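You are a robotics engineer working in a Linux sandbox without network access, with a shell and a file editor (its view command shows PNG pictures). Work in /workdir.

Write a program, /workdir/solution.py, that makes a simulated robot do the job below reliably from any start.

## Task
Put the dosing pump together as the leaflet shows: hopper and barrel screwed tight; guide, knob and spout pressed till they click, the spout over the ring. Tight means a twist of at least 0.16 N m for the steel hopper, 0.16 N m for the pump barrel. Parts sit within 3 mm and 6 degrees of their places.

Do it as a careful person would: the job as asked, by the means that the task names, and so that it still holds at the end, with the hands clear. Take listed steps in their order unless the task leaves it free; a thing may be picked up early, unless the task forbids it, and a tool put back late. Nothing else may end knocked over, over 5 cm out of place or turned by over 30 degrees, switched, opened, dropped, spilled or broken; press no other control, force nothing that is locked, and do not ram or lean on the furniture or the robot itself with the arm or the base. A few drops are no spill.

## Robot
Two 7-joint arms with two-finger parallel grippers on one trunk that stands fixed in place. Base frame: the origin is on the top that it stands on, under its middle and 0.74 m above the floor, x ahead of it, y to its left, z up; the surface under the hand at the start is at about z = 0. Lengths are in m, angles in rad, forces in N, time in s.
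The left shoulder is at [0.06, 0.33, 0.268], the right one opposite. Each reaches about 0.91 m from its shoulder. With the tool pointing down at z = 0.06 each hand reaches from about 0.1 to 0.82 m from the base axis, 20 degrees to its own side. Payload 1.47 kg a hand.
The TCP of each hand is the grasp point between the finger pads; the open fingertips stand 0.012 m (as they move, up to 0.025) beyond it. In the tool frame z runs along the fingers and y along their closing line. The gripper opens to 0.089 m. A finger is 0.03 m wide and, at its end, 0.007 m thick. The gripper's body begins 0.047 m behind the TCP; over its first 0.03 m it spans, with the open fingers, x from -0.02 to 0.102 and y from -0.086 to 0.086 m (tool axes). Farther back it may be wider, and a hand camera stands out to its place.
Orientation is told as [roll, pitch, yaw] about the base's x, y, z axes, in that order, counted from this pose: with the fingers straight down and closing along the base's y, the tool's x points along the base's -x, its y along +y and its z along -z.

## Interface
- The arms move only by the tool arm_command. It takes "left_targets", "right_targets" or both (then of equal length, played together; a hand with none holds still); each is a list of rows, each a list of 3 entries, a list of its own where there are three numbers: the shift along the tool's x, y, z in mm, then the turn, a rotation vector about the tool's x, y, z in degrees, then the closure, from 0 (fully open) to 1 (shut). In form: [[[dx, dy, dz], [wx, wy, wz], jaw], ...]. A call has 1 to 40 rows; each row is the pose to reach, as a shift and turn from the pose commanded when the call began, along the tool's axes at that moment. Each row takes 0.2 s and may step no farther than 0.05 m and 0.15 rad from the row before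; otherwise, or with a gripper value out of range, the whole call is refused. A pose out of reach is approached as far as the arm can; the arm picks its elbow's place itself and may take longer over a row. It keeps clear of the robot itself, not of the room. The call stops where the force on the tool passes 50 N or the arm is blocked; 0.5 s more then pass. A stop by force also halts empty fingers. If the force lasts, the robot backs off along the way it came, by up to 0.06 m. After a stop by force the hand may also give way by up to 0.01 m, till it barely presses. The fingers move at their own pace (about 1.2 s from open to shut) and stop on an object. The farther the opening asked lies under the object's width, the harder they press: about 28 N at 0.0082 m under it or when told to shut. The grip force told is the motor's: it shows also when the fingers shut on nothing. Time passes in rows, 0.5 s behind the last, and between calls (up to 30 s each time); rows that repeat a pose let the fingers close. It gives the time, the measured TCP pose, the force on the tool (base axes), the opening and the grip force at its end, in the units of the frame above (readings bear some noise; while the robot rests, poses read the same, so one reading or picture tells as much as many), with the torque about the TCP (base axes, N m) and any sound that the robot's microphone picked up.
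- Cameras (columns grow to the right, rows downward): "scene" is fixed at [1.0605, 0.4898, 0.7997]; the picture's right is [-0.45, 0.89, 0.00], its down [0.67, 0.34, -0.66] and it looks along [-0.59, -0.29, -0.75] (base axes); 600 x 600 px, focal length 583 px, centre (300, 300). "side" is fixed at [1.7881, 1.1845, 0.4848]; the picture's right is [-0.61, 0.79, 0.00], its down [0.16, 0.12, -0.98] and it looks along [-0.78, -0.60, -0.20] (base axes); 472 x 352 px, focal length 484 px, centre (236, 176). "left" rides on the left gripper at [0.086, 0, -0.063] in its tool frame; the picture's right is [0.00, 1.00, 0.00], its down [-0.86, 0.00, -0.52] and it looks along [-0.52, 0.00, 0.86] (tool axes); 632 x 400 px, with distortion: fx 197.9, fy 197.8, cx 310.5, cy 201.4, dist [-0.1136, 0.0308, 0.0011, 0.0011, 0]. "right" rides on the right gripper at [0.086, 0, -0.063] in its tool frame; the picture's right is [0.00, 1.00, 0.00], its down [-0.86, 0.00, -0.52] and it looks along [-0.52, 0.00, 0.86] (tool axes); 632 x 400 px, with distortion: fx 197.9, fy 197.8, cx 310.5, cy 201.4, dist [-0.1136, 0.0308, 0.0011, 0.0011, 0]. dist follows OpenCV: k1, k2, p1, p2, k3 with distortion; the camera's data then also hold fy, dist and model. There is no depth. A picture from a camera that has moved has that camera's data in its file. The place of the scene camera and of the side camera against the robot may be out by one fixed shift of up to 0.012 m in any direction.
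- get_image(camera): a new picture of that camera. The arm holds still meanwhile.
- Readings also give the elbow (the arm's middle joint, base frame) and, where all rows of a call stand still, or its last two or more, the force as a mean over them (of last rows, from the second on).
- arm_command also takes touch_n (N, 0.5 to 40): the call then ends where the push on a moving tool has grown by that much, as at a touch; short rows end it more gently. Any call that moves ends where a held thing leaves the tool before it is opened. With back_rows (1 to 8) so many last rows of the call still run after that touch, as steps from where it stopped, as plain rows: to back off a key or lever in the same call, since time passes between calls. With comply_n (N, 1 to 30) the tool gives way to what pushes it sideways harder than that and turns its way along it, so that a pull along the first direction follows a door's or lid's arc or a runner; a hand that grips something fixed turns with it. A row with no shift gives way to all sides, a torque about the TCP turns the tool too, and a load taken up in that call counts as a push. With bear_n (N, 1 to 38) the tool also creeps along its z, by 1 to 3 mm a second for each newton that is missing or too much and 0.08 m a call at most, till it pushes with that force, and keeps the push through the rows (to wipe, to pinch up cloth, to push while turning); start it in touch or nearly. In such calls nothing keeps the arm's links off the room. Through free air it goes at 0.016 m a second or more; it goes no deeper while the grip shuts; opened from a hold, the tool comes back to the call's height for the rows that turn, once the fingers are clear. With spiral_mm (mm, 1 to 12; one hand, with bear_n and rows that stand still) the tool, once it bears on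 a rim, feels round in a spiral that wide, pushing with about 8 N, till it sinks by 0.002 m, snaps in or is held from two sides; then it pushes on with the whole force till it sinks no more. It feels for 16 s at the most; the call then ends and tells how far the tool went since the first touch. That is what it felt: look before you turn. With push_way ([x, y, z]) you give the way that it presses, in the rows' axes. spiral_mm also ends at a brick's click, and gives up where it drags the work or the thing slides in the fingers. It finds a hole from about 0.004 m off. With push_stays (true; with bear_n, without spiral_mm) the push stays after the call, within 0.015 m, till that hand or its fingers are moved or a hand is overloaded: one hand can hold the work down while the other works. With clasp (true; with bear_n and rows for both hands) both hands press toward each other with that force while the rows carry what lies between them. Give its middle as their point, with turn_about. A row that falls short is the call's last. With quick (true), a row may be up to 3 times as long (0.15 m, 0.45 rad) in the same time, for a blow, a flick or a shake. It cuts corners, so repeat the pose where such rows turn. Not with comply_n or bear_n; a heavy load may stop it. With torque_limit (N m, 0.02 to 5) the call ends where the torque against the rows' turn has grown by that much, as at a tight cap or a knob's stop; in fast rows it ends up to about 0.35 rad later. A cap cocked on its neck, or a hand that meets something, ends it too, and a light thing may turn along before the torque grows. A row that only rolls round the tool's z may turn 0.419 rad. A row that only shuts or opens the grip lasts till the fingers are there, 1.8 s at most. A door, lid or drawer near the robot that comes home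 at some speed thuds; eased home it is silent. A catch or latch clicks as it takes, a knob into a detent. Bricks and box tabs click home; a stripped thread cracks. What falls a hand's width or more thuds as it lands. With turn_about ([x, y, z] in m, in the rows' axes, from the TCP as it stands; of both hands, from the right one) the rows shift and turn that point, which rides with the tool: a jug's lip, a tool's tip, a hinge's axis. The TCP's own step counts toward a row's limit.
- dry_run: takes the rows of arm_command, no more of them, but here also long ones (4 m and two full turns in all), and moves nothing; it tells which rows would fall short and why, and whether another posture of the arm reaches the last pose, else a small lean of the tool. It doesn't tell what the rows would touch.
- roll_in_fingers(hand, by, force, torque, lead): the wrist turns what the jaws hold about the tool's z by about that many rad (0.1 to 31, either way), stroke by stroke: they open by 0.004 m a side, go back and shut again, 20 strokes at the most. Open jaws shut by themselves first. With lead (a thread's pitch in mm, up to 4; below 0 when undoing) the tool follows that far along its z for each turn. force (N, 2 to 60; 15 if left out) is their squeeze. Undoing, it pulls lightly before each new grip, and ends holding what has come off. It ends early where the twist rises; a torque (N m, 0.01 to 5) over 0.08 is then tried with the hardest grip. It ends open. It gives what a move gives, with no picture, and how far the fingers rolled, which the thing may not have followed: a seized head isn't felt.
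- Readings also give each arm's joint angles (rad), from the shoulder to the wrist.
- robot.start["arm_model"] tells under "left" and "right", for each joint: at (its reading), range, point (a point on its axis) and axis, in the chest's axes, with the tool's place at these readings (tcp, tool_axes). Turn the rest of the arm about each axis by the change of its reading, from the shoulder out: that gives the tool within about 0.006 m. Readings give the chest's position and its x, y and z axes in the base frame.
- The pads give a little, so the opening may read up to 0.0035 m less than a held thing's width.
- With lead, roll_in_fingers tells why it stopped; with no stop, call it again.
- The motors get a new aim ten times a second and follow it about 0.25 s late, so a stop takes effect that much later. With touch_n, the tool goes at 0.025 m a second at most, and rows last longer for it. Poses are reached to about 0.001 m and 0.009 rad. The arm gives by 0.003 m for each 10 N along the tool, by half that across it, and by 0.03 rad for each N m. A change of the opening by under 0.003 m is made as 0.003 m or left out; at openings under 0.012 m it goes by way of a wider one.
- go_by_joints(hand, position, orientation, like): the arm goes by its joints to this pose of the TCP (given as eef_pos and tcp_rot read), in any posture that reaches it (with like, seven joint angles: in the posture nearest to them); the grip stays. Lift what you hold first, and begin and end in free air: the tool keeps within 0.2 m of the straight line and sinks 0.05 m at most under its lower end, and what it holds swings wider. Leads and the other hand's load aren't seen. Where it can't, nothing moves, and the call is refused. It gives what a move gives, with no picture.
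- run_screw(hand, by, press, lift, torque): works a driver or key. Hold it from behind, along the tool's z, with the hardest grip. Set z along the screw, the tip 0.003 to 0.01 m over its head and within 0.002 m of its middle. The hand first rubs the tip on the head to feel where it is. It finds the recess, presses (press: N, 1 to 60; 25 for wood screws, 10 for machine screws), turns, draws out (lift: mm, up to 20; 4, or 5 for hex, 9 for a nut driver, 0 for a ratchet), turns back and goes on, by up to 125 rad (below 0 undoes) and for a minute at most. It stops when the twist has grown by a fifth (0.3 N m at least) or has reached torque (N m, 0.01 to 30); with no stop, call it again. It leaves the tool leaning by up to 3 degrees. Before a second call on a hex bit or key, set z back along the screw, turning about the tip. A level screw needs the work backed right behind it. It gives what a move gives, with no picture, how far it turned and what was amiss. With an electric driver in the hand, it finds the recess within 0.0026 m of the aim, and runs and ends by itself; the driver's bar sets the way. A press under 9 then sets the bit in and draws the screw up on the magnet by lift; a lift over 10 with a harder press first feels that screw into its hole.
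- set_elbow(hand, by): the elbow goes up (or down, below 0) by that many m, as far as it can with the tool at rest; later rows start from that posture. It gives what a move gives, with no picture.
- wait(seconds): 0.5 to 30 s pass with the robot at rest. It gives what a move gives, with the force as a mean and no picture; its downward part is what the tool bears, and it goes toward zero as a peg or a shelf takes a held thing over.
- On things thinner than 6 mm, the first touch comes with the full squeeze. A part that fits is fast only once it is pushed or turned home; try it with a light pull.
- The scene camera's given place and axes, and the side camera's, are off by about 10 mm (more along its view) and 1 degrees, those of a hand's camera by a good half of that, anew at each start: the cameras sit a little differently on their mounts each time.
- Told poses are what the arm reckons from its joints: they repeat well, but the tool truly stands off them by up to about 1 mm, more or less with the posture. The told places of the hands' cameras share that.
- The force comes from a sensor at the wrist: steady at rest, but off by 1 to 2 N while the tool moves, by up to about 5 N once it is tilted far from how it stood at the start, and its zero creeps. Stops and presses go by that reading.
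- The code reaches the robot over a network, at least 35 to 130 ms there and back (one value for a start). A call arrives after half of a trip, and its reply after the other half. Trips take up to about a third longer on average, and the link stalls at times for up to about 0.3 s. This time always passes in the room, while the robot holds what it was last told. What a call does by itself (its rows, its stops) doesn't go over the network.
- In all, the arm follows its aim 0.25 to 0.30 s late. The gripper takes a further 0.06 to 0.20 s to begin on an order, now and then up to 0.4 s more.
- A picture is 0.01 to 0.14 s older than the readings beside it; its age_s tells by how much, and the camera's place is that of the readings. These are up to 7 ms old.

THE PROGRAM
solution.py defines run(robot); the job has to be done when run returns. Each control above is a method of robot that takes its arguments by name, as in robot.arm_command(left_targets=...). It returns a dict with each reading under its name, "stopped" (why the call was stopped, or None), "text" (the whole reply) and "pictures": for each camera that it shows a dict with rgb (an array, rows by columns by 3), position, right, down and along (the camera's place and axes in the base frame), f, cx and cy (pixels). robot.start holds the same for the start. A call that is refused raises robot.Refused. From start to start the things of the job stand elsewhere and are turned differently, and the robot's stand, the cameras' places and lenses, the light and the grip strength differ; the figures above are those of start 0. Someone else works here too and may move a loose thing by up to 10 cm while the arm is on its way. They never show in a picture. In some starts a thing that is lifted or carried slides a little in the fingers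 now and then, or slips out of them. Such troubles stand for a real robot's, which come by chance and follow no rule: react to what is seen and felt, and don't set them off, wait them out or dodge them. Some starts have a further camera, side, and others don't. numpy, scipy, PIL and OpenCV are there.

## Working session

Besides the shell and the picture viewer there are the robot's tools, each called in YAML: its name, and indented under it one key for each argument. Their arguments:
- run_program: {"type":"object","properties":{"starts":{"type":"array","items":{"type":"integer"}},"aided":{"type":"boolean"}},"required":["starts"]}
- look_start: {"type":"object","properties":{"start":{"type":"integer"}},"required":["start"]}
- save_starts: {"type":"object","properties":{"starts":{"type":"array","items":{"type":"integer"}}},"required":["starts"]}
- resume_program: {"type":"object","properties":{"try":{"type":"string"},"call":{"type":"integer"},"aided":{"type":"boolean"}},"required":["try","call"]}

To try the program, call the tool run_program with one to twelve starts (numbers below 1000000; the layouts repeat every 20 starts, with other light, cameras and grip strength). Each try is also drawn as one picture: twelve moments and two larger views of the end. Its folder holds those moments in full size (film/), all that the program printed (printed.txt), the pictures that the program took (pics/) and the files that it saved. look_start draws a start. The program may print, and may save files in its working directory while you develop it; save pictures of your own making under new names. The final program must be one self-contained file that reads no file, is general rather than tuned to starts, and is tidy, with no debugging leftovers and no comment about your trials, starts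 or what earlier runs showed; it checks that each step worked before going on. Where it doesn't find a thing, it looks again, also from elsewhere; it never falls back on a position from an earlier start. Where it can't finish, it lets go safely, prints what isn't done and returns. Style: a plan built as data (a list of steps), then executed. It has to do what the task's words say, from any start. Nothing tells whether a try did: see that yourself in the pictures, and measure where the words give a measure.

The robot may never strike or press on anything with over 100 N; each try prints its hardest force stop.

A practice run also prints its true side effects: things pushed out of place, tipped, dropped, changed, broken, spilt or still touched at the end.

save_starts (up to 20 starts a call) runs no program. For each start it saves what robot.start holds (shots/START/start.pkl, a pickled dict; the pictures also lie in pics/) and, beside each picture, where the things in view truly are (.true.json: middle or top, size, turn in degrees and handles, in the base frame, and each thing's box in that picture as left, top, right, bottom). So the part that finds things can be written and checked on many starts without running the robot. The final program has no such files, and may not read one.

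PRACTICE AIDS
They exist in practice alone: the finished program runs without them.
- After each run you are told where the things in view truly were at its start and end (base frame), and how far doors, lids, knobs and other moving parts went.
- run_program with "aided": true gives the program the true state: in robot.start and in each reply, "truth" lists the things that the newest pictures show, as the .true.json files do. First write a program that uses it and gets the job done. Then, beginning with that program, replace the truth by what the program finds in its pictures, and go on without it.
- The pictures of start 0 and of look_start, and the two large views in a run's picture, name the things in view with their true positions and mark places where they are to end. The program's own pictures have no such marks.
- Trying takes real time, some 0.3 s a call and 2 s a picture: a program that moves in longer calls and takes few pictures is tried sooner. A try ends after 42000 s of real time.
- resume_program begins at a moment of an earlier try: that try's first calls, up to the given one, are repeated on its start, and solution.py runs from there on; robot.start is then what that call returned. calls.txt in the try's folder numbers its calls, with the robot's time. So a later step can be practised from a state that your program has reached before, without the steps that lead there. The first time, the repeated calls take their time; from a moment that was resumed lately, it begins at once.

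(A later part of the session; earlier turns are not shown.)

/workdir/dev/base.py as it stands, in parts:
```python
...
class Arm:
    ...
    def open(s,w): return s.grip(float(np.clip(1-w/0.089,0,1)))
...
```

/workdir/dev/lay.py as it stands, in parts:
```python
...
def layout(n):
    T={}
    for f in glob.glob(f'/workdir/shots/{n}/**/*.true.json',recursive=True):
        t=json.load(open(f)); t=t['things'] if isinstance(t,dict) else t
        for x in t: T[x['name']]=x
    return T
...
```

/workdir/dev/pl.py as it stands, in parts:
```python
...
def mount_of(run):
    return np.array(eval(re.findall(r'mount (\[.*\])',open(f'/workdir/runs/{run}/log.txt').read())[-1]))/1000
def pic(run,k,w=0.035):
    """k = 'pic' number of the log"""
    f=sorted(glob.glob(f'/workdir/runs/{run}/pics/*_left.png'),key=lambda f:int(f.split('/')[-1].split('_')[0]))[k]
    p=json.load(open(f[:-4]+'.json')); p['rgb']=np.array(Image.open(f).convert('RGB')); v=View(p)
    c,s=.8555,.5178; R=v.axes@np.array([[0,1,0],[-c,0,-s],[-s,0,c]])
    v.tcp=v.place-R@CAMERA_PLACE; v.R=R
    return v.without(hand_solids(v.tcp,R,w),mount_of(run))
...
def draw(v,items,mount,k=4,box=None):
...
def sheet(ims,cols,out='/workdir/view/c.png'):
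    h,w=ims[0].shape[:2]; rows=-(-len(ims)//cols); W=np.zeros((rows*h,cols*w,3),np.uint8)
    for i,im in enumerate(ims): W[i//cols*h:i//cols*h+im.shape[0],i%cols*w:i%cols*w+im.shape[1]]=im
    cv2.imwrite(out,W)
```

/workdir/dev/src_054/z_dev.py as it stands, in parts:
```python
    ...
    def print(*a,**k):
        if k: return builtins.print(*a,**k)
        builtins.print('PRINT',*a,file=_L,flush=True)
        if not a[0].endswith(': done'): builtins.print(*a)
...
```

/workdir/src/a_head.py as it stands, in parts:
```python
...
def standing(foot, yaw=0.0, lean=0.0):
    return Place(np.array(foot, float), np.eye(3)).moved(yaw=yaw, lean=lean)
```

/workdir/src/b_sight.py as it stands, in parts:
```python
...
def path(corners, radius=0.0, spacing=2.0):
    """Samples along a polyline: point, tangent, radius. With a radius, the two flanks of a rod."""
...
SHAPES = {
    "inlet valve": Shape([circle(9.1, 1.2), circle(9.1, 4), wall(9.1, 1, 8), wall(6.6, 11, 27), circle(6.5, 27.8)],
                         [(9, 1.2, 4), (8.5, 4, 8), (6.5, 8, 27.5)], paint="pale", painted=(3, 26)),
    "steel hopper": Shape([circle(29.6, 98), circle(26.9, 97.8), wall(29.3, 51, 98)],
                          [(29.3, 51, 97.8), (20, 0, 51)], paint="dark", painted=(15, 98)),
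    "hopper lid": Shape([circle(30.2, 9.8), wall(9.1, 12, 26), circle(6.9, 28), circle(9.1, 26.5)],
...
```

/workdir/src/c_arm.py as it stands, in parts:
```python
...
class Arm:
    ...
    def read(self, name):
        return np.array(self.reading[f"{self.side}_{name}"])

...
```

```bash
cd /workdir; cat src/b_sight.py
```

```text
# Shapes: the lines along which a picture of a thing shows edges. Their measures are in mm.

def unit(vectors):
    return vectors / np.linalg.norm(vectors, axis=-1, keepdims=True)


def path(corners, radius=0.0, spacing=2.0):
    """Samples along a polyline: point, tangent, radius. With a radius, the two flanks of a rod."""
    corners = np.array(corners, float)
    run = np.append(0, np.cumsum(np.linalg.norm(np.diff(corners, axis=0), axis=1)))
    count = int(np.ceil(run[-1] / spacing))
    at = (np.arange(count) + 0.5) * run[-1] / count
    points = np.stack([np.interp(at, run, column) for column in corners.T], axis=1)
    tangents = unit(np.diff(corners, axis=0))[np.searchsorted(run, at) - 1]
    return np.vstack([np.c_[points, tangents, np.full(count, flank)] for flank in {-radius, radius}])


def circle(radius, z, x=0.0, y=0.0):
    count = int(np.clip(2 * PI * radius / 1.5, 24, 72))
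    angles = np.arange(count) * 2 * PI / count
    cos, sin, zero = np.cos(angles), np.sin(angles), np.zeros(count)
    return np.c_[x + radius * cos, y + radius * sin, zero + z, -sin, cos, zero, zero]


def wall(radius, low, high, x=0.0, y=0.0):
    return path([(x, y, low), (x, y, high)], radius)


def drum(radius, low, high, x=0.0, y=0.0):
    return [circle(radius, low, x, y), wall(radius, low, high, x, y), circle(radius, high, x, y)]


def oblong(left, right, front, back, z, corner=1.0):
    sides = [[(left + corner, y, z), (right - corner, y, z)] for y in (front, back)]
    sides += [[(x, front + corner, z), (x, back - corner, z)] for x in (left, right)]
    return [path(side, spacing=3.0) for side in sides]


@dataclass
class Shape:
    lines: list              # of samples
    drums: list              # the solid, as upright cylinders (radius, low, high, x, y) ...
    boxes: tuple = ()        # ... and boxes (left, right, front, back, high)
    glass: tuple = ()        # cylinders that hide nothing
    paint: str = ""          # the colour that it shows ...
    painted: tuple = (0, 0)  # ... on a circle (radius, z)

    def __post_init__(self):
        samples = np.vstack(self.lines)
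        self.points, self.tangents, self.radii = samples[:, :3] / 1000, samples[:, 3:6], samples[:, 6:] / 1000
        self.spots = circle(*self.painted)[::4, :3] / 1000
        self.drums, self.glass = ([(*cylinder, 0, 0)[:5] for cylinder in kind] for kind in (self.drums, self.glass))

    @property
    def top(self):
        return max(cylinder[2] for cylinder in self.drums + self.glass) / 1000

    def shifted(self, shift):
        x, y, z = 1000 * np.array(shift)
        drums, glass = ([np.add(cylinder, (0, z, z, x, y)) for cylinder in kind] for kind in (self.drums, self.glass))
        boxes = tuple(np.add(box, (x, x, y, y, z)) for box in self.boxes)
        return Shape([line + [x, y, z, 0, 0, 0, 0] for line in self.lines], drums, boxes, glass)

    def beside(self, other):
        """The shape with another one in the way."""
        return replace(self, drums=self.drums + other.drums, boxes=self.boxes + other.boxes,
                       glass=self.glass + other.glass)

    def __add__(self, other):
        return replace(self.beside(other), lines=self.lines + other.lines)

    def holds(self, points):
        x, y, z = np.moveaxis(1000 * points, -1, 0)
        inside = np.zeros(x.shape, bool)
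        for radius, low, high, at_x, at_y in self.drums:
            inside |= (np.hypot(x - at_x, y - at_y) < radius - 0.2) & (z > low) & (z < high - 0.2)
        for left, right, front, back, high in self.boxes:
            inside |= (x > left + 0.2) & (x < right - 0.2) & (y > front + 0.2) & (y < back - 0.2) & (z < high - 0.2)
        return inside

    def solids(self, place):
        """The corners of its cylinders."""
        return [place.world(np.vstack([circle(radius, z, x, y)[:, :3] for z in (low, high)]) / 1000)
                for radius, low, high, x, y in self.drums + self.glass]

    def posts(self, place):
        """The upright cylinders that enclose it: top x, y, z and radius."""
        tops = [(x, y, high, radius) for radius, _, high, x, y in self.drums + self.glass]
        for left, right, front, back, high in self.boxes:
            half = (back - front) / 2
            tops += [(x, front + half, high, half + 4) for x in np.linspace(left + half - 2, right - half + 2, 5)]
        tops = np.array(tops) / 1000
        return np.c_[place.world(tops[:, :3]), tops[:, 3]]

    def outline(self, eye):
        """The edge points that are seen from a place in the shape's frame, and their tangents."""
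        across = eye - self.points
        across -= self.tangents * np.sum(across * self.tangents, axis=1, keepdims=True)
        ratio = np.clip(self.radii / np.linalg.norm(across, axis=1, keepdims=True), -1, 1)
        across = unit(across)
        points = self.points + self.radii * (ratio * across + np.sqrt(1 - ratio ** 2) * np.cross(self.tangents, across))
        probes = points[:, None] + unit(eye - points)[:, None] * PROBES[:, None]
        seen = ~self.holds(probes).any(axis=1)
        return points[seen], self.tangents[seen]


PROBES = np.append(np.geomspace(0.001, 0.025, 12), np.arange(0.032, 0.18, 0.009))
BASE = Shape(
    [*oblong(-99.2, 99.2, -54.2, 54.2, 7, 9), *oblong(-88, 88, -4, 44, 77.8), circle(5, 77.8, 66, 20),
     circle(14, 78.8, -62, 20), circle(14.1, 90, -62, 20), circle(10.2, 89.6, -62, 20),
     circle(16.6, 78.8, 8, 20), circle(16.6, 90, 8, 20), circle(13.3, 89.6, 8, 20)],
    [(14, 78, 89.6, -62, 20), (16.5, 78, 89.6, 8, 20)], boxes=((-88, 88, -4, 44, 77.8), (-99, 99, -54, 54, 7)))
BOSS = Shape([circle(16.6, 78.8), circle(16.6, 90), circle(13.3, 89.6)], [(16.5, 78, 89.6)],
             paint="pale", painted=(21, 78))
COLLAR = Shape([*drum(9.2, 15.2, 34.3), wall(3.1, 35, 47)], [(9.2, 15.2, 34.3)], paint="pale", painted=(15, 14.5))
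SHAPES = {
    "inlet valve": Shape([circle(9.1, 1.2), circle(9.1, 4), wall(9.1, 1, 8), wall(6.6, 11, 27), circle(6.5, 27.8)],
                         [(9, 1.2, 4), (8.5, 4, 8), (6.5, 8, 27.5)], paint="pale", painted=(3, 26)),
    "steel hopper": Shape([circle(29.6, 98), circle(26.9, 97.8), wall(29.3, 51, 98)],
                          [(29.3, 51, 97.8), (20, 0, 51)], paint="dark", painted=(15, 98)),
    "hopper lid": Shape([circle(30.2, 9.8), wall(9.1, 12, 26), circle(6.9, 28), circle(9.1, 26.5)],
                        [(30, 0, 9.8), (9, 9.8, 26.5)], paint="blue", painted=(22, 10)),
    "pump barrel": Shape([circle(22.3, 18.5), circle(12.5, 18.5), wall(15.9, 20, 75), circle(16, 75), circle(12.5, 75)],
                         [(22, 0, 18.5)], glass=[(16, 18.5, 75)], paint="pale", painted=(19, 18)),
    "pump piston": Shape([circle(12, 12.6), wall(4.8, 13, 103), circle(5, 103.3)],
                         [(12, 0, 12.6), (4.8, 12.6, 103.3)], paint="pale", painted=(10, 12)),
    "rod guide": Shape([*drum(19.5, 0.2, 14.9), circle(5.1, 14.9)], [(19.5, 0, 14.9)], paint="blue", painted=(13, 15)),
    "piston knob": Shape([*drum(14.7, 11, 20.8), circle(12, 24.2), circle(10.5, 0.4)],
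                         [(10, 0, 11), (14.7, 11, 20.8), (12, 20.8, 24.2)], paint="dark", painted=(13, 22.5)),
    "filling spout": Shape([path([(0, -8, 50.7), (0, -44, 50.7), (0, -49.7, 48.5), (0, -52, 43), (0, -52, 21)], 3.1),
                            *drum(9.2, 15.2, 34.3)], [(9.2, 15.2, 34.3)],
                           glass=[(4, 21 if y < -50 else 46, 54, 0, y) for y in range(0, -53, -13)]),
}
# The parts as they stand in their trays, two of them in a holder.
LOOSE_SHAPES = {
    **SHAPES,
    "pump piston": SHAPES["pump piston"] + Shape([circle(17.3, 7.7)], [(17, 0, 7.7)]),
    "filling spout": SHAPES["filling spout"] + Shape(oblong(-22, 22, -18.4, 18.4, 14.5), [], glass=[(28, -20, 14.5)]),
}


@dataclass
class Body:
    """A round part that has fallen: how it rests, what it shows then, and how the fingers can take it."""
    profile: list  # its corners (radius, z), from the foot up
    rings: list    # the circles (radius, z) that show on it
    paint: str
    waist: float   # the z at which the fingers take it
    rests: tuple   # its leans on the way from upside down to upright

    def __post_init__(self):
        self.radii, self.heights = np.array(self.profile).T / 1000
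        slices = [(1000 * self.radius((z + 1) / 1000), z, z + 2) for z in np.arange(0, self.profile[-1][1] - 1, 2)]
        drums = [(min(one, other), low, high) for (one, low), (other, high) in pairwise(self.profile) if high > low]
        self.shape = Shape([circle(*ring) for ring in self.rings] + [wall(*piece) for piece in slices], drums,
                           paint=self.paint, painted=(700 * self.radius(self.waist / 1000), self.waist))

    def radius(self, z):
        return np.interp(z, self.heights, self.radii)

    def over_floor(self, z, lean):
        """How high a point of its axis lies when it rests at a lean."""
        return np.max(self.radii * np.sin(lean) + (z - self.heights) * np.cos(lean))

    def nearest_rest(self, lean):
        return min(self.rests, key=lambda rest: abs(rest - lean))

    def next_rest(self, lean):
        """The most upright rest that one swing of the hand takes it to."""
        return min(rest for rest in self.rests if rest > self.nearest_rest(lean) - (TILTS[-1] - TILTS[0]))

    def stances(self, lean, count):
        """Its places on a tray's floor at so many headings, with its middle over the origin."""
        middle = self.heights[-1] / 2
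        hubs = [standing((TRAY_FLOOR + self.over_floor(middle, lean)) * UP, yaw, lean)
                for yaw in np.arange(count) * 2 * PI / count]
        return [replace(hub, foot=hub.world(-middle * UP)) for hub in hubs]

    def grips(self, lean, rest, tilts):
        """The grips that take it at a lean and set it down at a rest, with the hand off the floor both times."""
        waist, length = self.waist / 1000, self.heights[-1]
        ways = [(2 * self.radius(waist), waist, side * PI / 2) for side in (1, -1)]
        if max(abs(lean - PI / 2), abs(rest - PI / 2)) < 0.2 and length < 0.077:
            ways += [(length, length / 2, facing) for facing in (0.0, PI)]
        grips = []
        for width, pad, facing in ways:
            room = np.array([self.over_floor(pad, lean), self.over_floor(pad, rest) + 0.005 * (rest > 0)]) - 0.0015
            depth = min(0.015, room.min() / 1.42)
            for tilt, aside in product(tilts, {0.015 - depth, depth - 0.015}):
                both = tilt + np.array([0, rest - lean]) * np.sin(facing)
                lowest = depth * np.cos(both) + 0.015 * np.abs(np.sin(both)) - aside * np.sin(both)
                if TILTS[0] <= both[1] <= TILTS[-1] and np.all(lowest < room):
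                    opening = min(width + 0.016, FULL_OPENING)
                    grips.append(Grip(width, opening, pad, depth, tilt - lean * np.sin(facing), facing, aside, rest))
        return grips


BODIES = {
    "inlet valve": Body([(9.1, 0.7), (9.1, 7.5), (6.7, 11), (6.7, 28)], [(9, 0.7), (6.5, 28)], "pale", 22, (1.69, 0.0)),
    "steel hopper": Body([(20, 0), (20, 18), (14, 18), (29.4, 51), (29.4, 98)],
                         [(14, 0), (20, 0), (20, 18), (29.4, 51), (29.4, 98), (26.9, 98)], "grey", 70, (1.45, 0.0)),
    "hopper lid": Body([(26.5, 0), (26.5, 5), (30.2, 5), (30.2, 9.8), (9.1, 9.8), (9.1, 27.5)],
                       [(26.5, 0), (26.5, 5), (30.2, 5), (30.2, 9.8)], "blue", 7.4, (PI, 2.47, 1.0, 0.0)),
    "pump barrel": Body([(22.2, 0), (22.2, 18.5), (15.9, 18.5), (15.9, 75)],
                        [(16.6, 0), (22.2, 0), (22.2, 18.5), (15.9, 75)], "", 46, (1.68, 0.0)),
    "pump piston": Body([(12.2, 0), (12.2, 12.6), (4.8, 12.6), (4.8, 103.3)],
                        [(12.2, 0), (12.2, 12.6), (4.8, 103.3)], "grey", 46, (1.67, 0.0)),
    "rod guide": Body([(19.5, 0), (19.5, 15)], [(19.5, 0), (16.3, 0), (19.5, 15)], "blue", 7.5, (PI, PI / 2, 0.0)),
    "piston knob": Body([(10.3, 0), (10.3, 11), (14.7, 11), (14.7, 21), (12, 24.2)],
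                        [(5, 0), (10.3, 0), (14.7, 11), (14.7, 21), (12, 24.2)], "dark", 16, (PI, 1.42, 0.0)),
}


# Pictures

def ramp(values, low, high):
    return np.clip((values - low) / (high - low), 0, 1)


class View:
    """A picture of the hand camera, prepared for finding edges and colours in it."""

    def __init__(self, picture):
        self.rgb = picture["rgb"]
        self.place = np.array(picture["position"], float)
        self.axes = np.array([picture["right"], picture["down"], picture["along"]], float).T
        self.lens = np.array([[picture["f"], 0, picture["cx"]], [0, picture["fy"], picture["cy"]], [0, 0, 1]])
        self.distortion = np.array(picture["dist"], float)
        self.clear = np.pad(np.ones(np.subtract(self.rgb.shape[:2], 8), np.uint8), 4)

        fine = cv2.resize(self.rgb.astype(np.float32) / 255, None, fx=2, fy=2, interpolation=cv2.INTER_CUBIC)
        fine = cv2.GaussianBlur(fine, (0, 0), 1.0)
        slope = cv2.Sobel(fine, -1, 1, 0, scale=0.25) + 1j * cv2.Sobel(fine, -1, 0, 1, scale=0.25)
        light = cv2.GaussianBlur(fine.mean(axis=2), (0, 0), 6) + 0.15
        edges = (slope ** 2).mean(axis=2) / light ** 2  # doubled angles: dark to bright counts like bright to dark
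        self.edges = np.dstack([edges.real, edges.imag]).astype(np.float32)
        evened = self.edges / (np.abs(edges) + 0.05 ** 2)[..., None]
        rough = cv2.resize(evened, None, fx=0.5, fy=0.5, interpolation=cv2.INTER_AREA)
        self.rough = cv2.GaussianBlur(rough, (0, 0), 0.7).view(np.complex64)[..., 0]

        red, green, blue = np.moveaxis(cv2.GaussianBlur(self.rgb.astype(np.float32), (0, 0), 1.0) + 10, -1, 0)
        grey = ramp((np.maximum(green, blue) - red) / np.maximum(red, 70), 0.35, 0.17)
        self.paints = {"blue": ramp(blue / green, 1.15, 1.4), "pale": grey * ramp(green, 50, 80),
                       "dark": grey * ramp(green, 160, 100), "grey": grey}

    def camera(self, mount):
        """The camera's place and axes, given how it sits off its told place: a shift and a turn."""
        return self.place + self.axes @ mount[:3], self.axes @ turn(*mount[3:])

    def pixels(self, points, mount):
        """Where points show, as column + 1j * row."""
        place, axes = self.camera(mount)
        local = (points - place) @ axes
        flat = (local[..., 0] + 1j * local[..., 1]) / np.maximum(local[..., 2], 1e-4)
        k1, k2, p1, p2, _ = self.distortion
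        square = flat.real ** 2 + flat.imag ** 2
        stretch = 1 + square * (k1 + k2 * square) + 2 * (p2 * flat.real + p1 * flat.imag)
        flat = flat * stretch + (p2 + 1j * p1) * square
        return flat.real * self.lens[0, 0] + self.lens[0, 2] + 1j * (flat.imag * self.lens[1, 1] + self.lens[1, 2])

    def cells(self, pixels):
        rows, columns = self.clear.shape
        return (np.clip(pixels.imag + 0.5, 0, rows - 1).astype(int),
                np.clip(pixels.real + 0.5, 0, columns - 1).astype(int))

    def without(self, solids, mount):
        """The view less what is hidden by convex solids, each given by its corners."""
        view = copy(self)
        view.clear = self.clear.copy()
        for corners in solids:
            pixels = self.pixels(corners, mount)
            hull = cv2.convexHull(np.clip(np.c_[pixels.real, pixels.imag], -3000, 3000).round().astype(np.int32))
            cv2.fillConvexPoly(view.clear, hull, 0)
            cv2.polylines(view.clear, [hull], True, 0, 3)
        return view

    def outline(self, shape, place, mount):
        """A shape's visible edge points in its own frame, their pixels and the normals there."""
        points, tangents = shape.outline(place.local(self.camera(mount)[0]))
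        pixels = self.pixels(place.world(points), mount)
        ahead = self.pixels(place.world(points + 1e-4 * tangents), mount) - pixels
        return points, pixels, 1j * ahead / np.maximum(np.abs(ahead), 1e-9)

    def nearest_edges(self, pixels, normals, reach):
        """How far along each normal the likeliest edge lies, and how clear it is."""
        steps = np.arange(-np.ceil(2 * reach) - 1, np.ceil(2 * reach) + 2) / 2
        at = (2 * (pixels[:, None] + normals[:, None] * steps) + 0.5 + 0.5j).astype(np.complex64)
        edges = cv2.remap(self.edges, at.real.copy(), at.imag.copy(), cv2.INTER_LINEAR).view(np.complex64)[..., 0]
        strength = np.sqrt(np.maximum((edges * normals[:, None].conj() ** 2).real, 0))
        before, here, after = strength[:, :-2], strength[:, 1:-1], strength[:, 2:]
        peaks = (here > before) & (here >= after)
        best = np.arange(len(pixels)), np.argmax(peaks * here * np.exp(-2 * (steps[1:-1] / reach) ** 2), axis=1)
        between = (after - before)[best] / np.maximum(2 * here - before - after, 1e-6)[best]
        clearness = peaks[best] * here[best] ** 2 / (here[best] ** 2 + 0.04 ** 2)
        return steps[1:-1][best[1]] + np.clip(between, -1, 1) / 4, clearness


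def adjust(sightings, spread, reaches=(4, 3, 2.5, 2, 1.5, 1.5, 1.5)):
    """Fits parameters, zero at first and about as large as spread, so that outlines fall on edges.

    sightings(parameters) lists (view, shape, place, mount). Gives the parameters and the share of the
    outlines that lies on edges."""
    spread = np.array(spread)
    x = np.zeros(len(spread))
    for reach in reaches:
        nudged = [sightings(spread * (x + 0.01 * step)) for step in np.eye(len(x))]
        slopes, offsets, clearness = [np.zeros((0, len(x)))], [[]], [[]]
        for index, (view, shape, place, mount) in enumerate(sightings(spread * x)):
            points, pixels, normals = view.outline(shape, place, mount)
            seen = view.clear[view.cells(pixels)] > 0
            if seen.sum() > 5:
                points, pixels, normals = points[seen], pixels[seen], normals[seen]
                moved = np.array([view.pixels(other[index][2].world(points), other[index][3]) for other in nudged])
                slopes.append(100 * ((moved - pixels) * normals.conj()).real.T)
                for found, values in zip((offsets, clearness), view.nearest_edges(pixels, normals, reach)):
                    found.append(values)
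        slopes, offsets, clearness = (np.concatenate(values) for values in (slopes, offsets, clearness))
        step = np.zeros(len(x))
        for _ in range(4):
            weights = clearness / (1 + ((offsets - slopes @ step) / (0.4 * reach)) ** 2)
            information = slopes.T @ (slopes * weights[:, None]) + np.eye(len(x))
            step = np.linalg.solve(information, slopes.T @ (weights * offsets) - x)
        x += step
    share = np.sum(clearness * np.exp(-0.5 * (offsets / 0.7) ** 2)) / (len(offsets) + 10)
    return spread * x, share


def colouring(shape, place, views, mount):
    """How well a shape shows its colour at a place, from 0 to 1."""
    if not shape.paint:
        return 1.0
    spots = [(view, view.cells(view.pixels(place.world(shape.spots), mount))) for view in views]
    shown = sum(np.sum(view.paints[shape.paint][cells] * view.clear[cells]) for view, cells in spots)
    return ramp((shown + 1) / (sum(view.clear[cells].sum() for view, cells in spots) + 1), 0.0, 0.5)


def likeness(shape, place, shifts, views, mount):
    """For each shift of a place: how much the pictures look like the shape standing there, from 0 to 1."""
    edges, colours, counts = np.zeros((3, len(shifts)))
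    for view in views:
        if np.linalg.norm(view.place - place.foot) > SIGHT:
            continue
        points, _, normals = view.outline(shape, place, mount)
        sparse = slice(None, None, max(1, len(points) // 60))
        cells = view.cells(view.pixels(place.world(points[sparse]) + shifts[:, None], mount))
        seen = view.clear[cells].mean(axis=1)
        weight = ramp(seen, 0.4, 0.8) / np.linalg.norm(view.place - place.foot)
        along = np.maximum((view.rough[cells] * normals[sparse].conj() ** 2).real, 0)
        edges += weight * (along * view.clear[cells]).mean(axis=1) / np.maximum(seen, 0.01)
        cells = view.cells(view.pixels(place.world(shape.spots) + shifts[:, None], mount))
        colours += weight * (view.paints[shape.paint][cells].mean(axis=1) if shape.paint else 1)
        counts += weight
    return edges * colours / (counts + 0.5) ** 2


def search(shape, stances, area, taken, views, mount):
    """The likeliest places of a shape, in one of its stances, within an area and off the posts of other things."""
    tile = np.stack(np.meshgrid(*[np.arange(-0.0225, 0.023, 0.003)] * 2, [0.0]), axis=-1).reshape(-1, 3)
    tiles = list(product(*(np.arange(area[axis], area[axis + 2], 0.048) + 0.024 for axis in (0, 1))))
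    spots = np.concatenate([middle + tile[:, :2] for middle in tiles])
    scores = np.array([np.concatenate([likeness(shape, stance.moved(*middle), tile, views, mount) for middle in tiles])
                       for stance in stances])
    for *middle, _, radius in taken:
        scores[:, np.linalg.norm(spots - middle, axis=1) < radius + 0.005] = 0
    found = []
    for _ in range(3 if len(stances) == 1 else 12):
        stance, spot = np.unravel_index(scores.argmax(), scores.shape)
        found.append(stances[stance].moved(*spots[spot]))
        scores[:, np.linalg.norm(spots - spots[spot], axis=1) < 0.012] = 0
    return found


def mount_from_features(views):
    """How the camera sits on the hand, from features of the room that two pictures share."""
    sift = cv2.SIFT_create(contrastThreshold=0.015)
    rays, looks = {}, {}
    for index, view in enumerate(views):
        mask = cv2.erode(view.clear, np.ones((15, 15), np.uint8))
        points, look = sift.detectAndCompute(cv2.cvtColor(view.rgb, cv2.COLOR_RGB2GRAY), mask)
        if len(points) > 1:
            pixels = np.array([point.pt for point in points]).reshape(-1, 1, 2) - 0.25
            flat = cv2.undistortPointsIter(pixels, view.lens, view.distortion, None, None, (3, 50, 1e-9))[:, 0]
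            rays[index], looks[index] = np.c_[flat, np.ones(len(flat))], look
    pairs = [(i, j, rays[i][first.queryIdx], rays[j][first.trainIdx])
             for j, i in combinations(looks, 2) if np.linalg.norm(views[i].place - views[j].place) > 0.03
             for first, second in cv2.BFMatcher().knnMatch(looks[i], looks[j], k=2)
             if first.distance < 0.7 * second.distance]
    if not pairs:
        return np.zeros(6)
    one, other, one_ray, other_ray = map(np.array, zip(*pairs))

    def misses(mount):
        places, axes = map(np.array, zip(*(view.camera(mount) for view in views)))
        a, b = np.einsum("nij,nj->ni", axes[one], one_ray), np.einsum("nij,nj->ni", axes[other], other_ray)
        between = places[one] - places[other]
        scale = np.hypot(np.linalg.norm(np.cross(a, between), axis=1), np.linalg.norm(np.cross(b, between), axis=1))
        return views[0].lens[0, 0] * np.sum(np.cross(a, b) * between, axis=1) / scale

    mount = np.zeros(6)
    for limit in (12, 5, 2, 1):
        good = np.abs(misses(mount)) < limit
        mount = least_squares(lambda m: np.append(misses(m)[good], 0.1 * m / MOUNT_SPREAD), mount, loss="cauchy",
                              f_scale=limit / 3, x_scale=MOUNT_SPREAD).x
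    return mount
```

View /workdir/runs/055_start80/film.png

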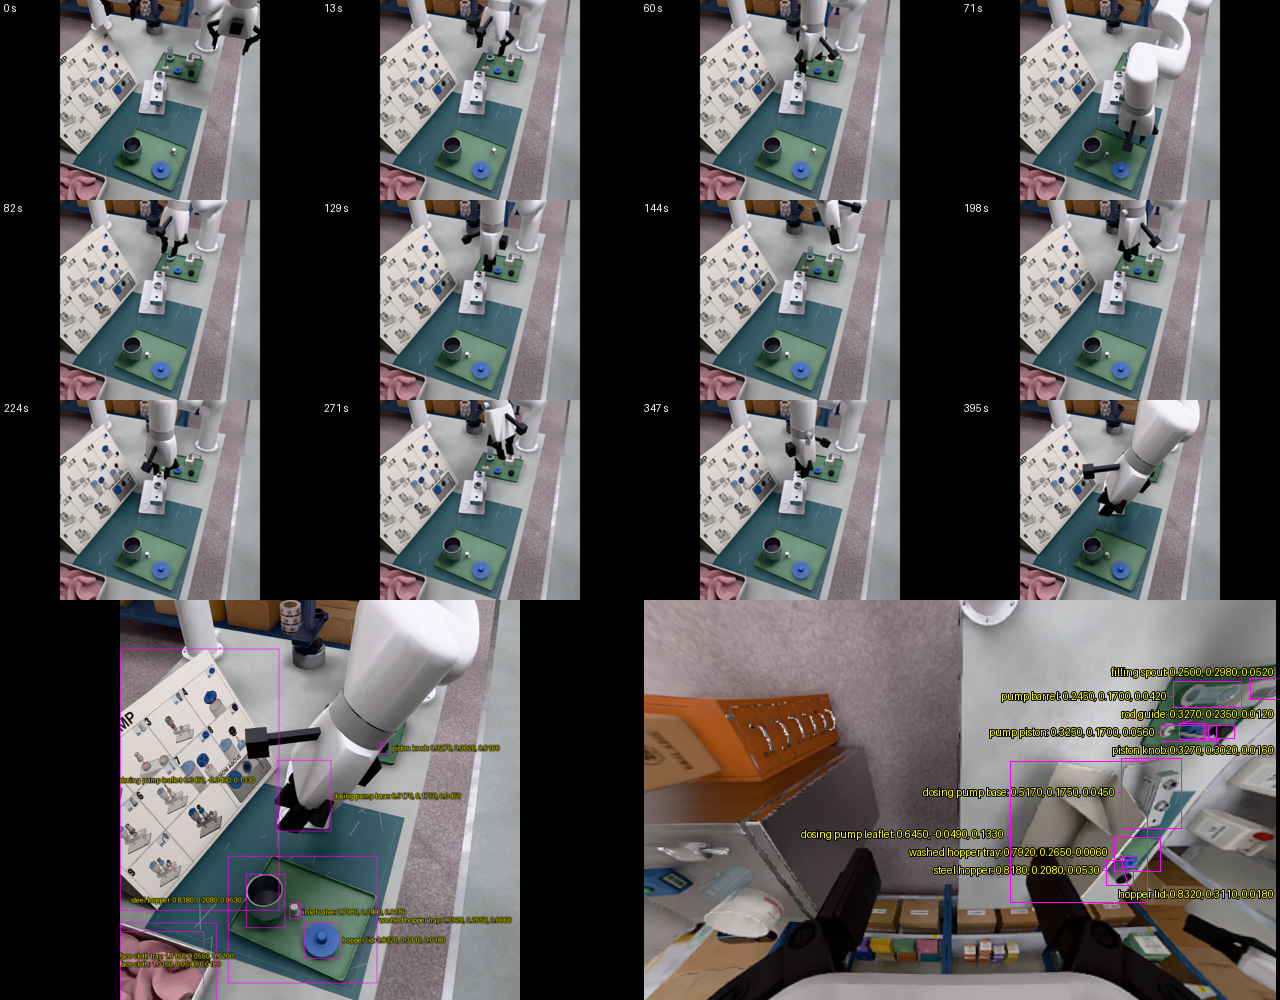

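```bash
cd /workdir; tail -12 runs/055_start80/calls.txt | cut -c1-400; cat runs/055_start80/printed.txt | tail -30; cat > /tmp/v.py <<'E'
import sys; sys.path.insert(0,'/workdir/dev')
from pl import *
run='055_start80'; m=mount_of(run)
ims=[]
for k in (20,21,40,41):
    v=pic(run,k)
    ims.append(draw(v,[(SHAPES['inlet valve'],standing([.7972,.249,.004]))],m,k=3,box=500))
sheet(ims,2)
E
python /tmp/v.py
```

```text
133 349.7 s get_image
134 352.6 s arm_command
135 352.7 s get_image
136 355.6 s arm_command
137 355.7 s get_image
138 385.8 s dry_run
139 389.0 s arm_command
140 390.0 s set_elbow
141 390.1 s get_image
142 392.2 s arm_command
143 393.4 s arm_command
144 394.8 s arm_command
inlet valve: the inlet valve is not where it was
inlet valve: the inlet valve is not where it was
inlet valve: the hand has no room or no reach for it
inlet valve: the inlet valve is not where it was
inlet valve: the hand has no room or no reach for it
inlet valve: the arm stopped short (out of reach)
Not done: inlet valve, steel hopper, hopper lid, pump barrel, pump piston, rod guide, piston knob, filling spout (the arm stopped short (out of reach))
```

View /workdir/view/c.png

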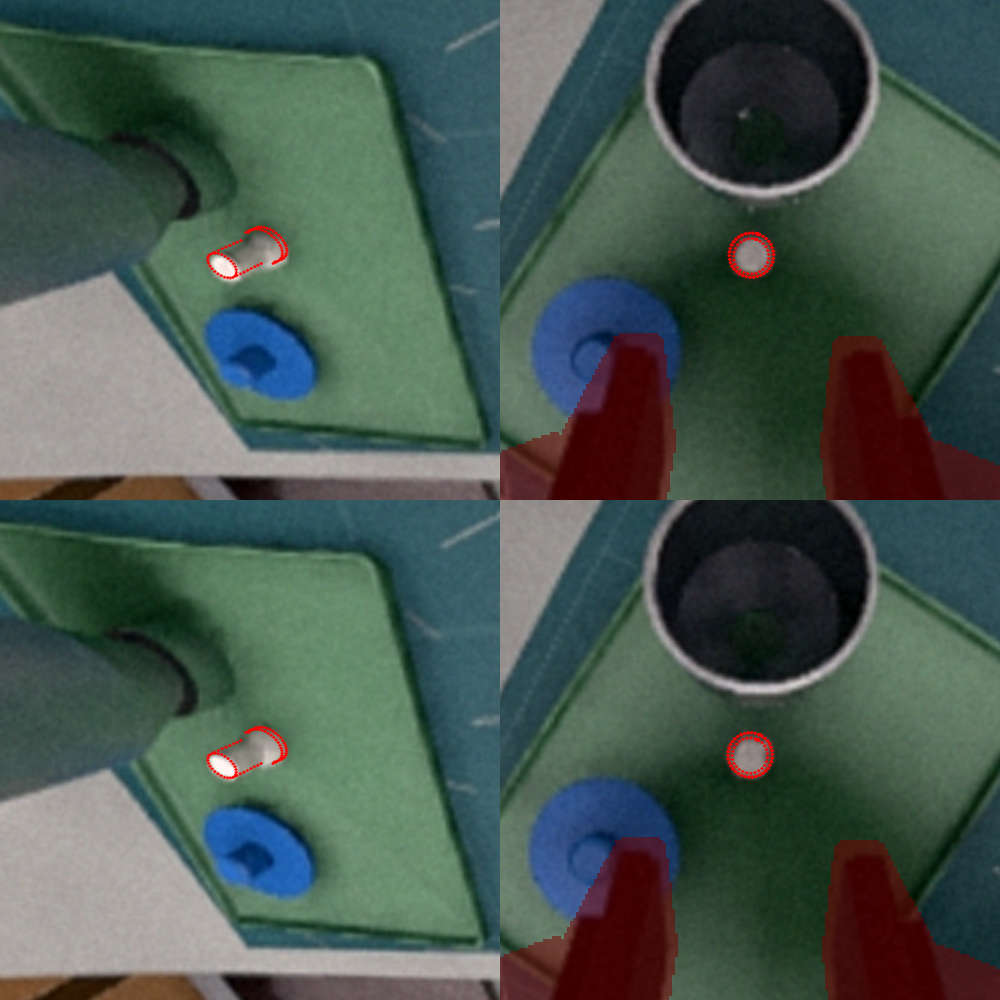

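```bash
cd /workdir; cat > /tmp/v.py <<'E'
import sys; sys.path.insert(0,'/workdir/dev')
from pl import *
run='055_start80'; m=mount_of(run)
ims=[]
for k in (22,42):
    v=pic(run,k); print(v.tcp*1000, v.place*1000)
    ims.append(draw(v,[(SHAPES['inlet valve'],standing([.7972,.249,.004]))],m,k=3,box=600))
sheet(ims,2)
E
python /tmp/v.py; grep -n "143\|142" runs/055_start80/log.txt
```

```text
[794.9 250.3  83.1] [812.9 213.9 181.7]
[796.6 251.7  84.5] [814.4 215.  183. ]
137:#142 recover 
138:   #143 t393  p [799.0, 250.6, 131.9] rot [0.04, 0.55, 2.04] F [0.4, -0.4, -0.6] Tz 0.00 w34.8  w 3 (left hand): the held thing left  
140:#143 withdraw 
```

View /workdir/view/c.png

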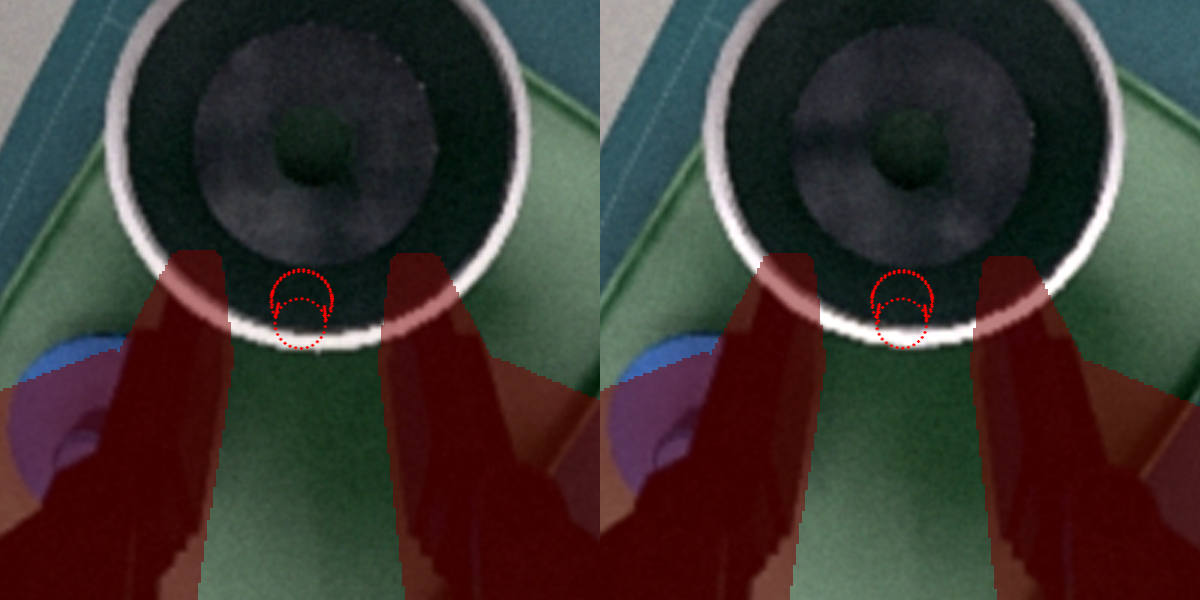

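```bash
cd /workdir; grep -h "not where it was\|moved [0-9][0-9]\.\|moved [0-9][0-9][0-9]\." runs/0{27,28,29,30,36,40,53,55}_start*/log.txt | cut -c1-120 | sort | uniq -c | sort -rn | head -30; cat dev/lay.py; for d in runs/0{27,28,29,30,36,53,55}_start*; do n=$(grep -c "not where it was\|moved [0-9][0-9]\.\|moved [0-9][0-9][0-9]\." $d/log.txt); [ $n -gt 0 ] && echo $d $n; done
```

```text
     10 PRINT inlet valve: the inlet valve is not where it was
      2 PRINT hopper lid: the hopper lid is not where it was
      1 PRINT steel hopper: the steel hopper is not where it was
      1 PRINT inlet valve: the pump base is not where it was
      1 PRINT Not done: inlet valve, steel hopper, hopper lid, pump barrel, pump piston, rod guide, piston knob, filling spout (
      1     spot rod guide pic 39 moved 64.8 TRUE [250.0, 193.0] y-169.0 t0 z[4.0, 19.0]
      1     spot rod guide pic 38 moved 23.1 TRUE [273.0, 206.0] y-171.0 t0 z[4.0, 19.0]
      1     spot inlet valve pic 58 moved 11.2 TRUE [734.0, 223.0] y-152.0 t97 z[1.0, 24.0]
      1     spot inlet valve pic 57 moved 80.9 TRUE [734.0, 223.0] y-152.0 t97 z[1.0, 24.0]
      1     spot inlet valve pic 56 moved 85.0 TRUE [734.0, 223.0] y-152.0 t97 z[1.0, 24.0]
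      1     spot inlet valve pic 55 moved 10.5 TRUE [734.0, 223.0] y-152.0 t97 z[1.0, 24.0]
      1     spot inlet valve pic 32 moved 13.0 TRUE [734.0, 223.0] y-152.0 t97 z[1.0, 24.0]
      1     spot inlet valve pic 12 moved 41.8 TRUE [734.0, 223.0] y-152.0 t97 z[1.0, 24.0]
      1     spot inlet valve pic 12 moved 25.0 TRUE [755.0, 209.0] y-175.0 t0 z[4.0, 32.0]
      1     spot inlet valve pic 12 moved 24.7 TRUE [778.0, 220.0] y-137.0 t0 z[4.0, 32.0]
      1     spot inlet valve pic 12 moved 189.9 TRUE [713.0, 304.0] y170.0 t0 z[4.0, 32.0]
      1     spot inlet valve pic 11 moved 64.4 TRUE [706.0, 223.0] y-170.0 t2 z[4.0, 33.0]
      1     spot inlet valve pic 11 moved 62.2 TRUE [743.0, 232.0] y-173.0 t0 z[4.0, 32.0]
      1     spot inlet valve pic 11 moved 57.9 TRUE [770.0, 234.0] y-167.0 t12 z[3.0, 35.0]
      1     spot inlet valve pic 11 moved 41.5 TRUE [718.0, 255.0] y-157.0 t0 z[4.0, 32.0]
      1     spot inlet valve pic 11 moved 189.4 TRUE [713.0, 304.0] y170.0 t0 z[4.0, 32.0]
      1     spot hopper lid pic 25 moved 54.4 TRUE [735.0, 275.0] y163.0 t0 z[4.0, 32.0]
import json,glob,numpy as np
def layout(n):
    T={}
    for f in glob.glob(f'/workdir/shots/{n}/**/*.true.json',recursive=True):
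        t=json.load(open(f)); t=t['things'] if isinstance(t,dict) else t
        for x in t: T[x['name']]=x
    return T
if __name__=='__main__':
  for n in range(20):
    if n==9: continue
    T=layout(n); s=T['filling spout']; b=T['dosing pump base']; l=T.get('dosing pump leaflet',{})
    y=np.radians(s['yaw']-90); f=np.array(s['centre'][:2])-.023*np.array([np.cos(y),np.sin(y)])
    by=np.radians(b['yaw']); st=np.array(b['centre'][:2])+np.array([[np.cos(by),-np.sin(by)],[np.sin(by),np.cos(by)]])@[.066,.02]
    print(n,'spout',f.round(3),'head',(s['yaw']-90)%360,'r %.3f'%np.hypot(*(f-[.06,.33])),'base',b['yaw'],'seat',st.round(3),'leaflet',l.get('centre'),l.get('yaw'))
runs/027_start2 1
runs/028_start31 1
runs/029_start33 1
runs/029_start37 12
runs/030_start40 2
runs/030_start41 3
runs/036_start44 1
runs/036_start51 2
runs/053_start65 3
runs/053_start67 1
runs/053_start73 1
runs/055_start76 1
runs/055_start80 3grep: runs/040_start*/log.txt: No such file or directory
```

```bash
cd /workdir; cat > /tmp/m.py <<'E'
import sys,re,glob; sys.path.insert(0,'/workdir/dev')
from lay import layout
import numpy as np
for d in sorted(glob.glob('/workdir/runs/0[2345]*_start*')):
    try: L=open(d+'/log.txt').read()
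    except: continue
    r=int(d.split('/')[-1][:3])
    if r not in (27,28,29,30,36,53,55): continue
    n=int(d.split('start')[1]); T=layout(n%20)
    seen=set()
    for name,x,y,t in re.findall(r'spot (.*?) pic \d+ moved [\d.]+ TRUE \[([\d.]+), ([\d.]+)\] y\S+ t(\d+)',L):
        if name not in T: continue
        c=np.array([float(x),float(y)])/1000; c0=np.array(T[name]['centre'][:2])
        if np.linalg.norm(c-c0)>.015 and name not in seen:
            seen.add(name)
            R={'inlet valve':9,'steel hopper':29.5,'hopper lid':30,'pump barrel':22,'pump piston':17,'rod guide':19.5,'piston knob':15}
            gaps=sorted((round(1000*np.linalg.norm(c-np.array(T[o]['centre'][:2]))-R[o]-R.get(name,0),1),o) for o in R if o!=name)
            tr=T['washed hopper tray']
            print(d[-12:],name,c0,'->',c,'tilt',t,'d %.0f'%(1000*np.linalg.norm(c-c0)),gaps[:2],tr['centre'][:2],tr['yaw'])
print(layout(0)['washed hopper tray']); print(layout(0).keys())
E
python /tmp/m.py
```

```text
Traceback (most recent call last):
  File "/tmp/m.py", line 18, in <module>
    tr=T['washed hopper tray']
       ~^^^^^^^^^^^^^^^^^^^^^^
KeyError: 'washed hopper tray'
```

```bash
cd /workdir; python - <<'E'
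import sys; sys.path.insert(0,'/workdir/dev')
from lay import layout
for n in (0,1,2,11):
    print({k:(v['centre'],v.get('size'),v['yaw']) for k,v in layout(n).items() if 'tray' in k})
E
sed -i "s/tr=T\['washed hopper tray'\]/tr=[v for k,v in T.items() if 'hopper tray' in k][0]/; s/^print(layout.*//" /tmp/m.py; python /tmp/m.py
```

```text
{'washed pump tray': ([0.285, 0.23, 0.02], [0.17, 0.22, 0.039], 180.0)}
{'washed pump tray': ([0.285, 0.23, 0.02], [0.17, 0.22, 0.039], 180.0)}
{'washed pump tray': ([0.285, 0.23, 0.02], [0.17, 0.22, 0.039], 180.0)}
{'washed pump tray': ([0.285, 0.221, 0.02], [0.17, 0.22, 0.039], -175.0)}Traceback (most recent call last):
  File "/tmp/m.py", line 18, in <module>
    tr=[v for k,v in T.items() if 'hopper tray' in k][0]
       ~~~~~~~~~~~~~~~~~~~~~~~~~~~~~~~~~~~~~~~~~~~~~~^^^
IndexError: list index out of range
```

```bash
cd /workdir; sed -i "/tr=\[v for/d; s/,tr\['centre'\]\[:2\],tr\['yaw'\])/,T['steel hopper']['centre'][:2],T['hopper lid']['centre'][:2])/" /tmp/m.py; python /tmp/m.py; python - <<'E'
import sys; sys.path.insert(0,'/workdir/dev')
from lay import layout
for n in range(20):
    if n==9: continue
    T=layout(n); print(n,[T[k]['centre'][:2] for k in ('inlet valve','steel hopper','hopper lid')],[ (v['centre'],v['size'],v['yaw']) for k,v in T.items() if 'hopper tray' in k])
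E
```

```text
s/027_start2 inlet valve [0.712 0.292] -> [0.706 0.223] tilt 2 d 69 [(np.float64(60.0), 'steel hopper'), (np.float64(65.0), 'hopper lid')] [0.792, 0.175] [0.793, 0.28]
/028_start31 inlet valve [0.718 0.289] -> [0.738 0.217] tilt 0 d 75 [(np.float64(37.0), 'steel hopper'), (np.float64(48.0), 'hopper lid')] [0.8, 0.174] [0.799, 0.279]
/029_start37 inlet valve [0.695 0.304] -> [0.718 0.255] tilt 0 d 54 [(np.float64(49.9), 'hopper lid'), (np.float64(61.5), 'steel hopper')] [0.814, 0.227] [0.774, 0.324]
/030_start40 rod guide [0.327 0.235] -> [0.273 0.206] tilt 0 d 61 [(np.float64(4.1), 'pump barrel'), (np.float64(26.7), 'pump piston')] [0.816, 0.207] [0.832, 0.311]
/030_start41 hopper lid [0.789 0.276] -> [0.735 0.275] tilt 0 d 54 [(np.float64(-2.6), 'inlet valve'), (np.float64(47.1), 'steel hopper')] [0.766, 0.173] [0.789, 0.276]
/036_start51 inlet valve [0.718 0.289] -> [0.743 0.232] tilt 0 d 62 [(np.float64(34.1), 'hopper lid'), (np.float64(42.8), 'steel hopper')] [0.8, 0.174] [0.799, 0.279]
/053_start65 inlet valve [0.738 0.29 ] -> [0.77  0.234] tilt 12 d 64 [(np.float64(25.4), 'hopper lid'), (np.float64(38.1), 'steel hopper')] [0.815, 0.172] [0.818, 0.277]
/053_start67 hopper lid [0.823 0.295] -> [0.763 0.24 ] tilt 0 d 81 [(np.float64(6.4), 'steel hopper'), (np.float64(41.3), 'inlet valve')] [0.807, 0.191] [0.823, 0.295]
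/053_start73 hopper lid [0.835 0.302] -> [0.786 0.258] tilt 0 d 66 [(np.float64(14.6), 'steel hopper'), (np.float64(29.0), 'inlet valve')] [0.828, 0.197] [0.835, 0.302]
/053_start74 hopper lid [0.781 0.316] -> [0.747 0.235] tilt 0 d 88 [(np.float64(-11.1), 'steel hopper'), (np.float64(59.9), 'inlet valve')] [0.789, 0.211] [0.781, 0.316]
/055_start76 inlet valve [0.722 0.334] -> [0.746 0.279] tilt 0 d 60 [(np.float64(34.2), 'hopper lid'), (np.float64(45.6), 'steel hopper')] [0.806, 0.22] [0.803, 0.325]
/055_start80 inlet valve [0.754 0.334] -> [0.798 0.249] tilt 0 d 96 [(np.float64(7.2), 'steel hopper'), (np.float64(31.7), 'hopper lid')] [0.816, 0.207] [0.832, 0.311]
0 [[0.754, 0.334], [0.816, 0.207], [0.832, 0.311]] []
1 [[0.713, 0.304], [0.766, 0.173], [0.789, 0.276]] []
2 [[0.712, 0.292], [0.792, 0.175], [0.793, 0.28]] []
3 [[0.732, 0.305], [0.78, 0.172], [0.807, 0.274]] []
4 [[0.736, 0.317], [0.801, 0.191], [0.815, 0.295]] []
5 [[0.738, 0.29], [0.815, 0.172], [0.818, 0.277]] []
6 [[0.694, 0.313], [0.771, 0.195], [0.774, 0.3]] []
7 [[0.744, 0.318], [0.807, 0.191], [0.823, 0.295]] []
8 [[0.622, 0.295], [0.725, 0.198], [0.704, 0.301]] [([0.682, 0.244, 0.006], [0.17, 0.22, 0.011], -165.0)]
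10 [[0.745, 0.34], [0.812, 0.215], [0.824, 0.32]] []
11 [[0.718, 0.289], [0.8, 0.174], [0.799, 0.279]] []
12 [[0.724, 0.326], [0.798, 0.205], [0.803, 0.31]] []
13 [[0.756, 0.319], [0.828, 0.197], [0.835, 0.302]] []
14 [[0.7, 0.322], [0.789, 0.211], [0.781, 0.316]] []
15 [[0.74, 0.298], [0.829, 0.188], [0.821, 0.293]] []
16 [[0.722, 0.334], [0.806, 0.22], [0.803, 0.325]] []
17 [[0.695, 0.304], [0.814, 0.227], [0.774, 0.324]] []
18 [[0.674, 0.301], [0.764, 0.192], [0.755, 0.297]] []
19 [[0.697, 0.301], [0.795, 0.198], [0.779, 0.302]] []
```

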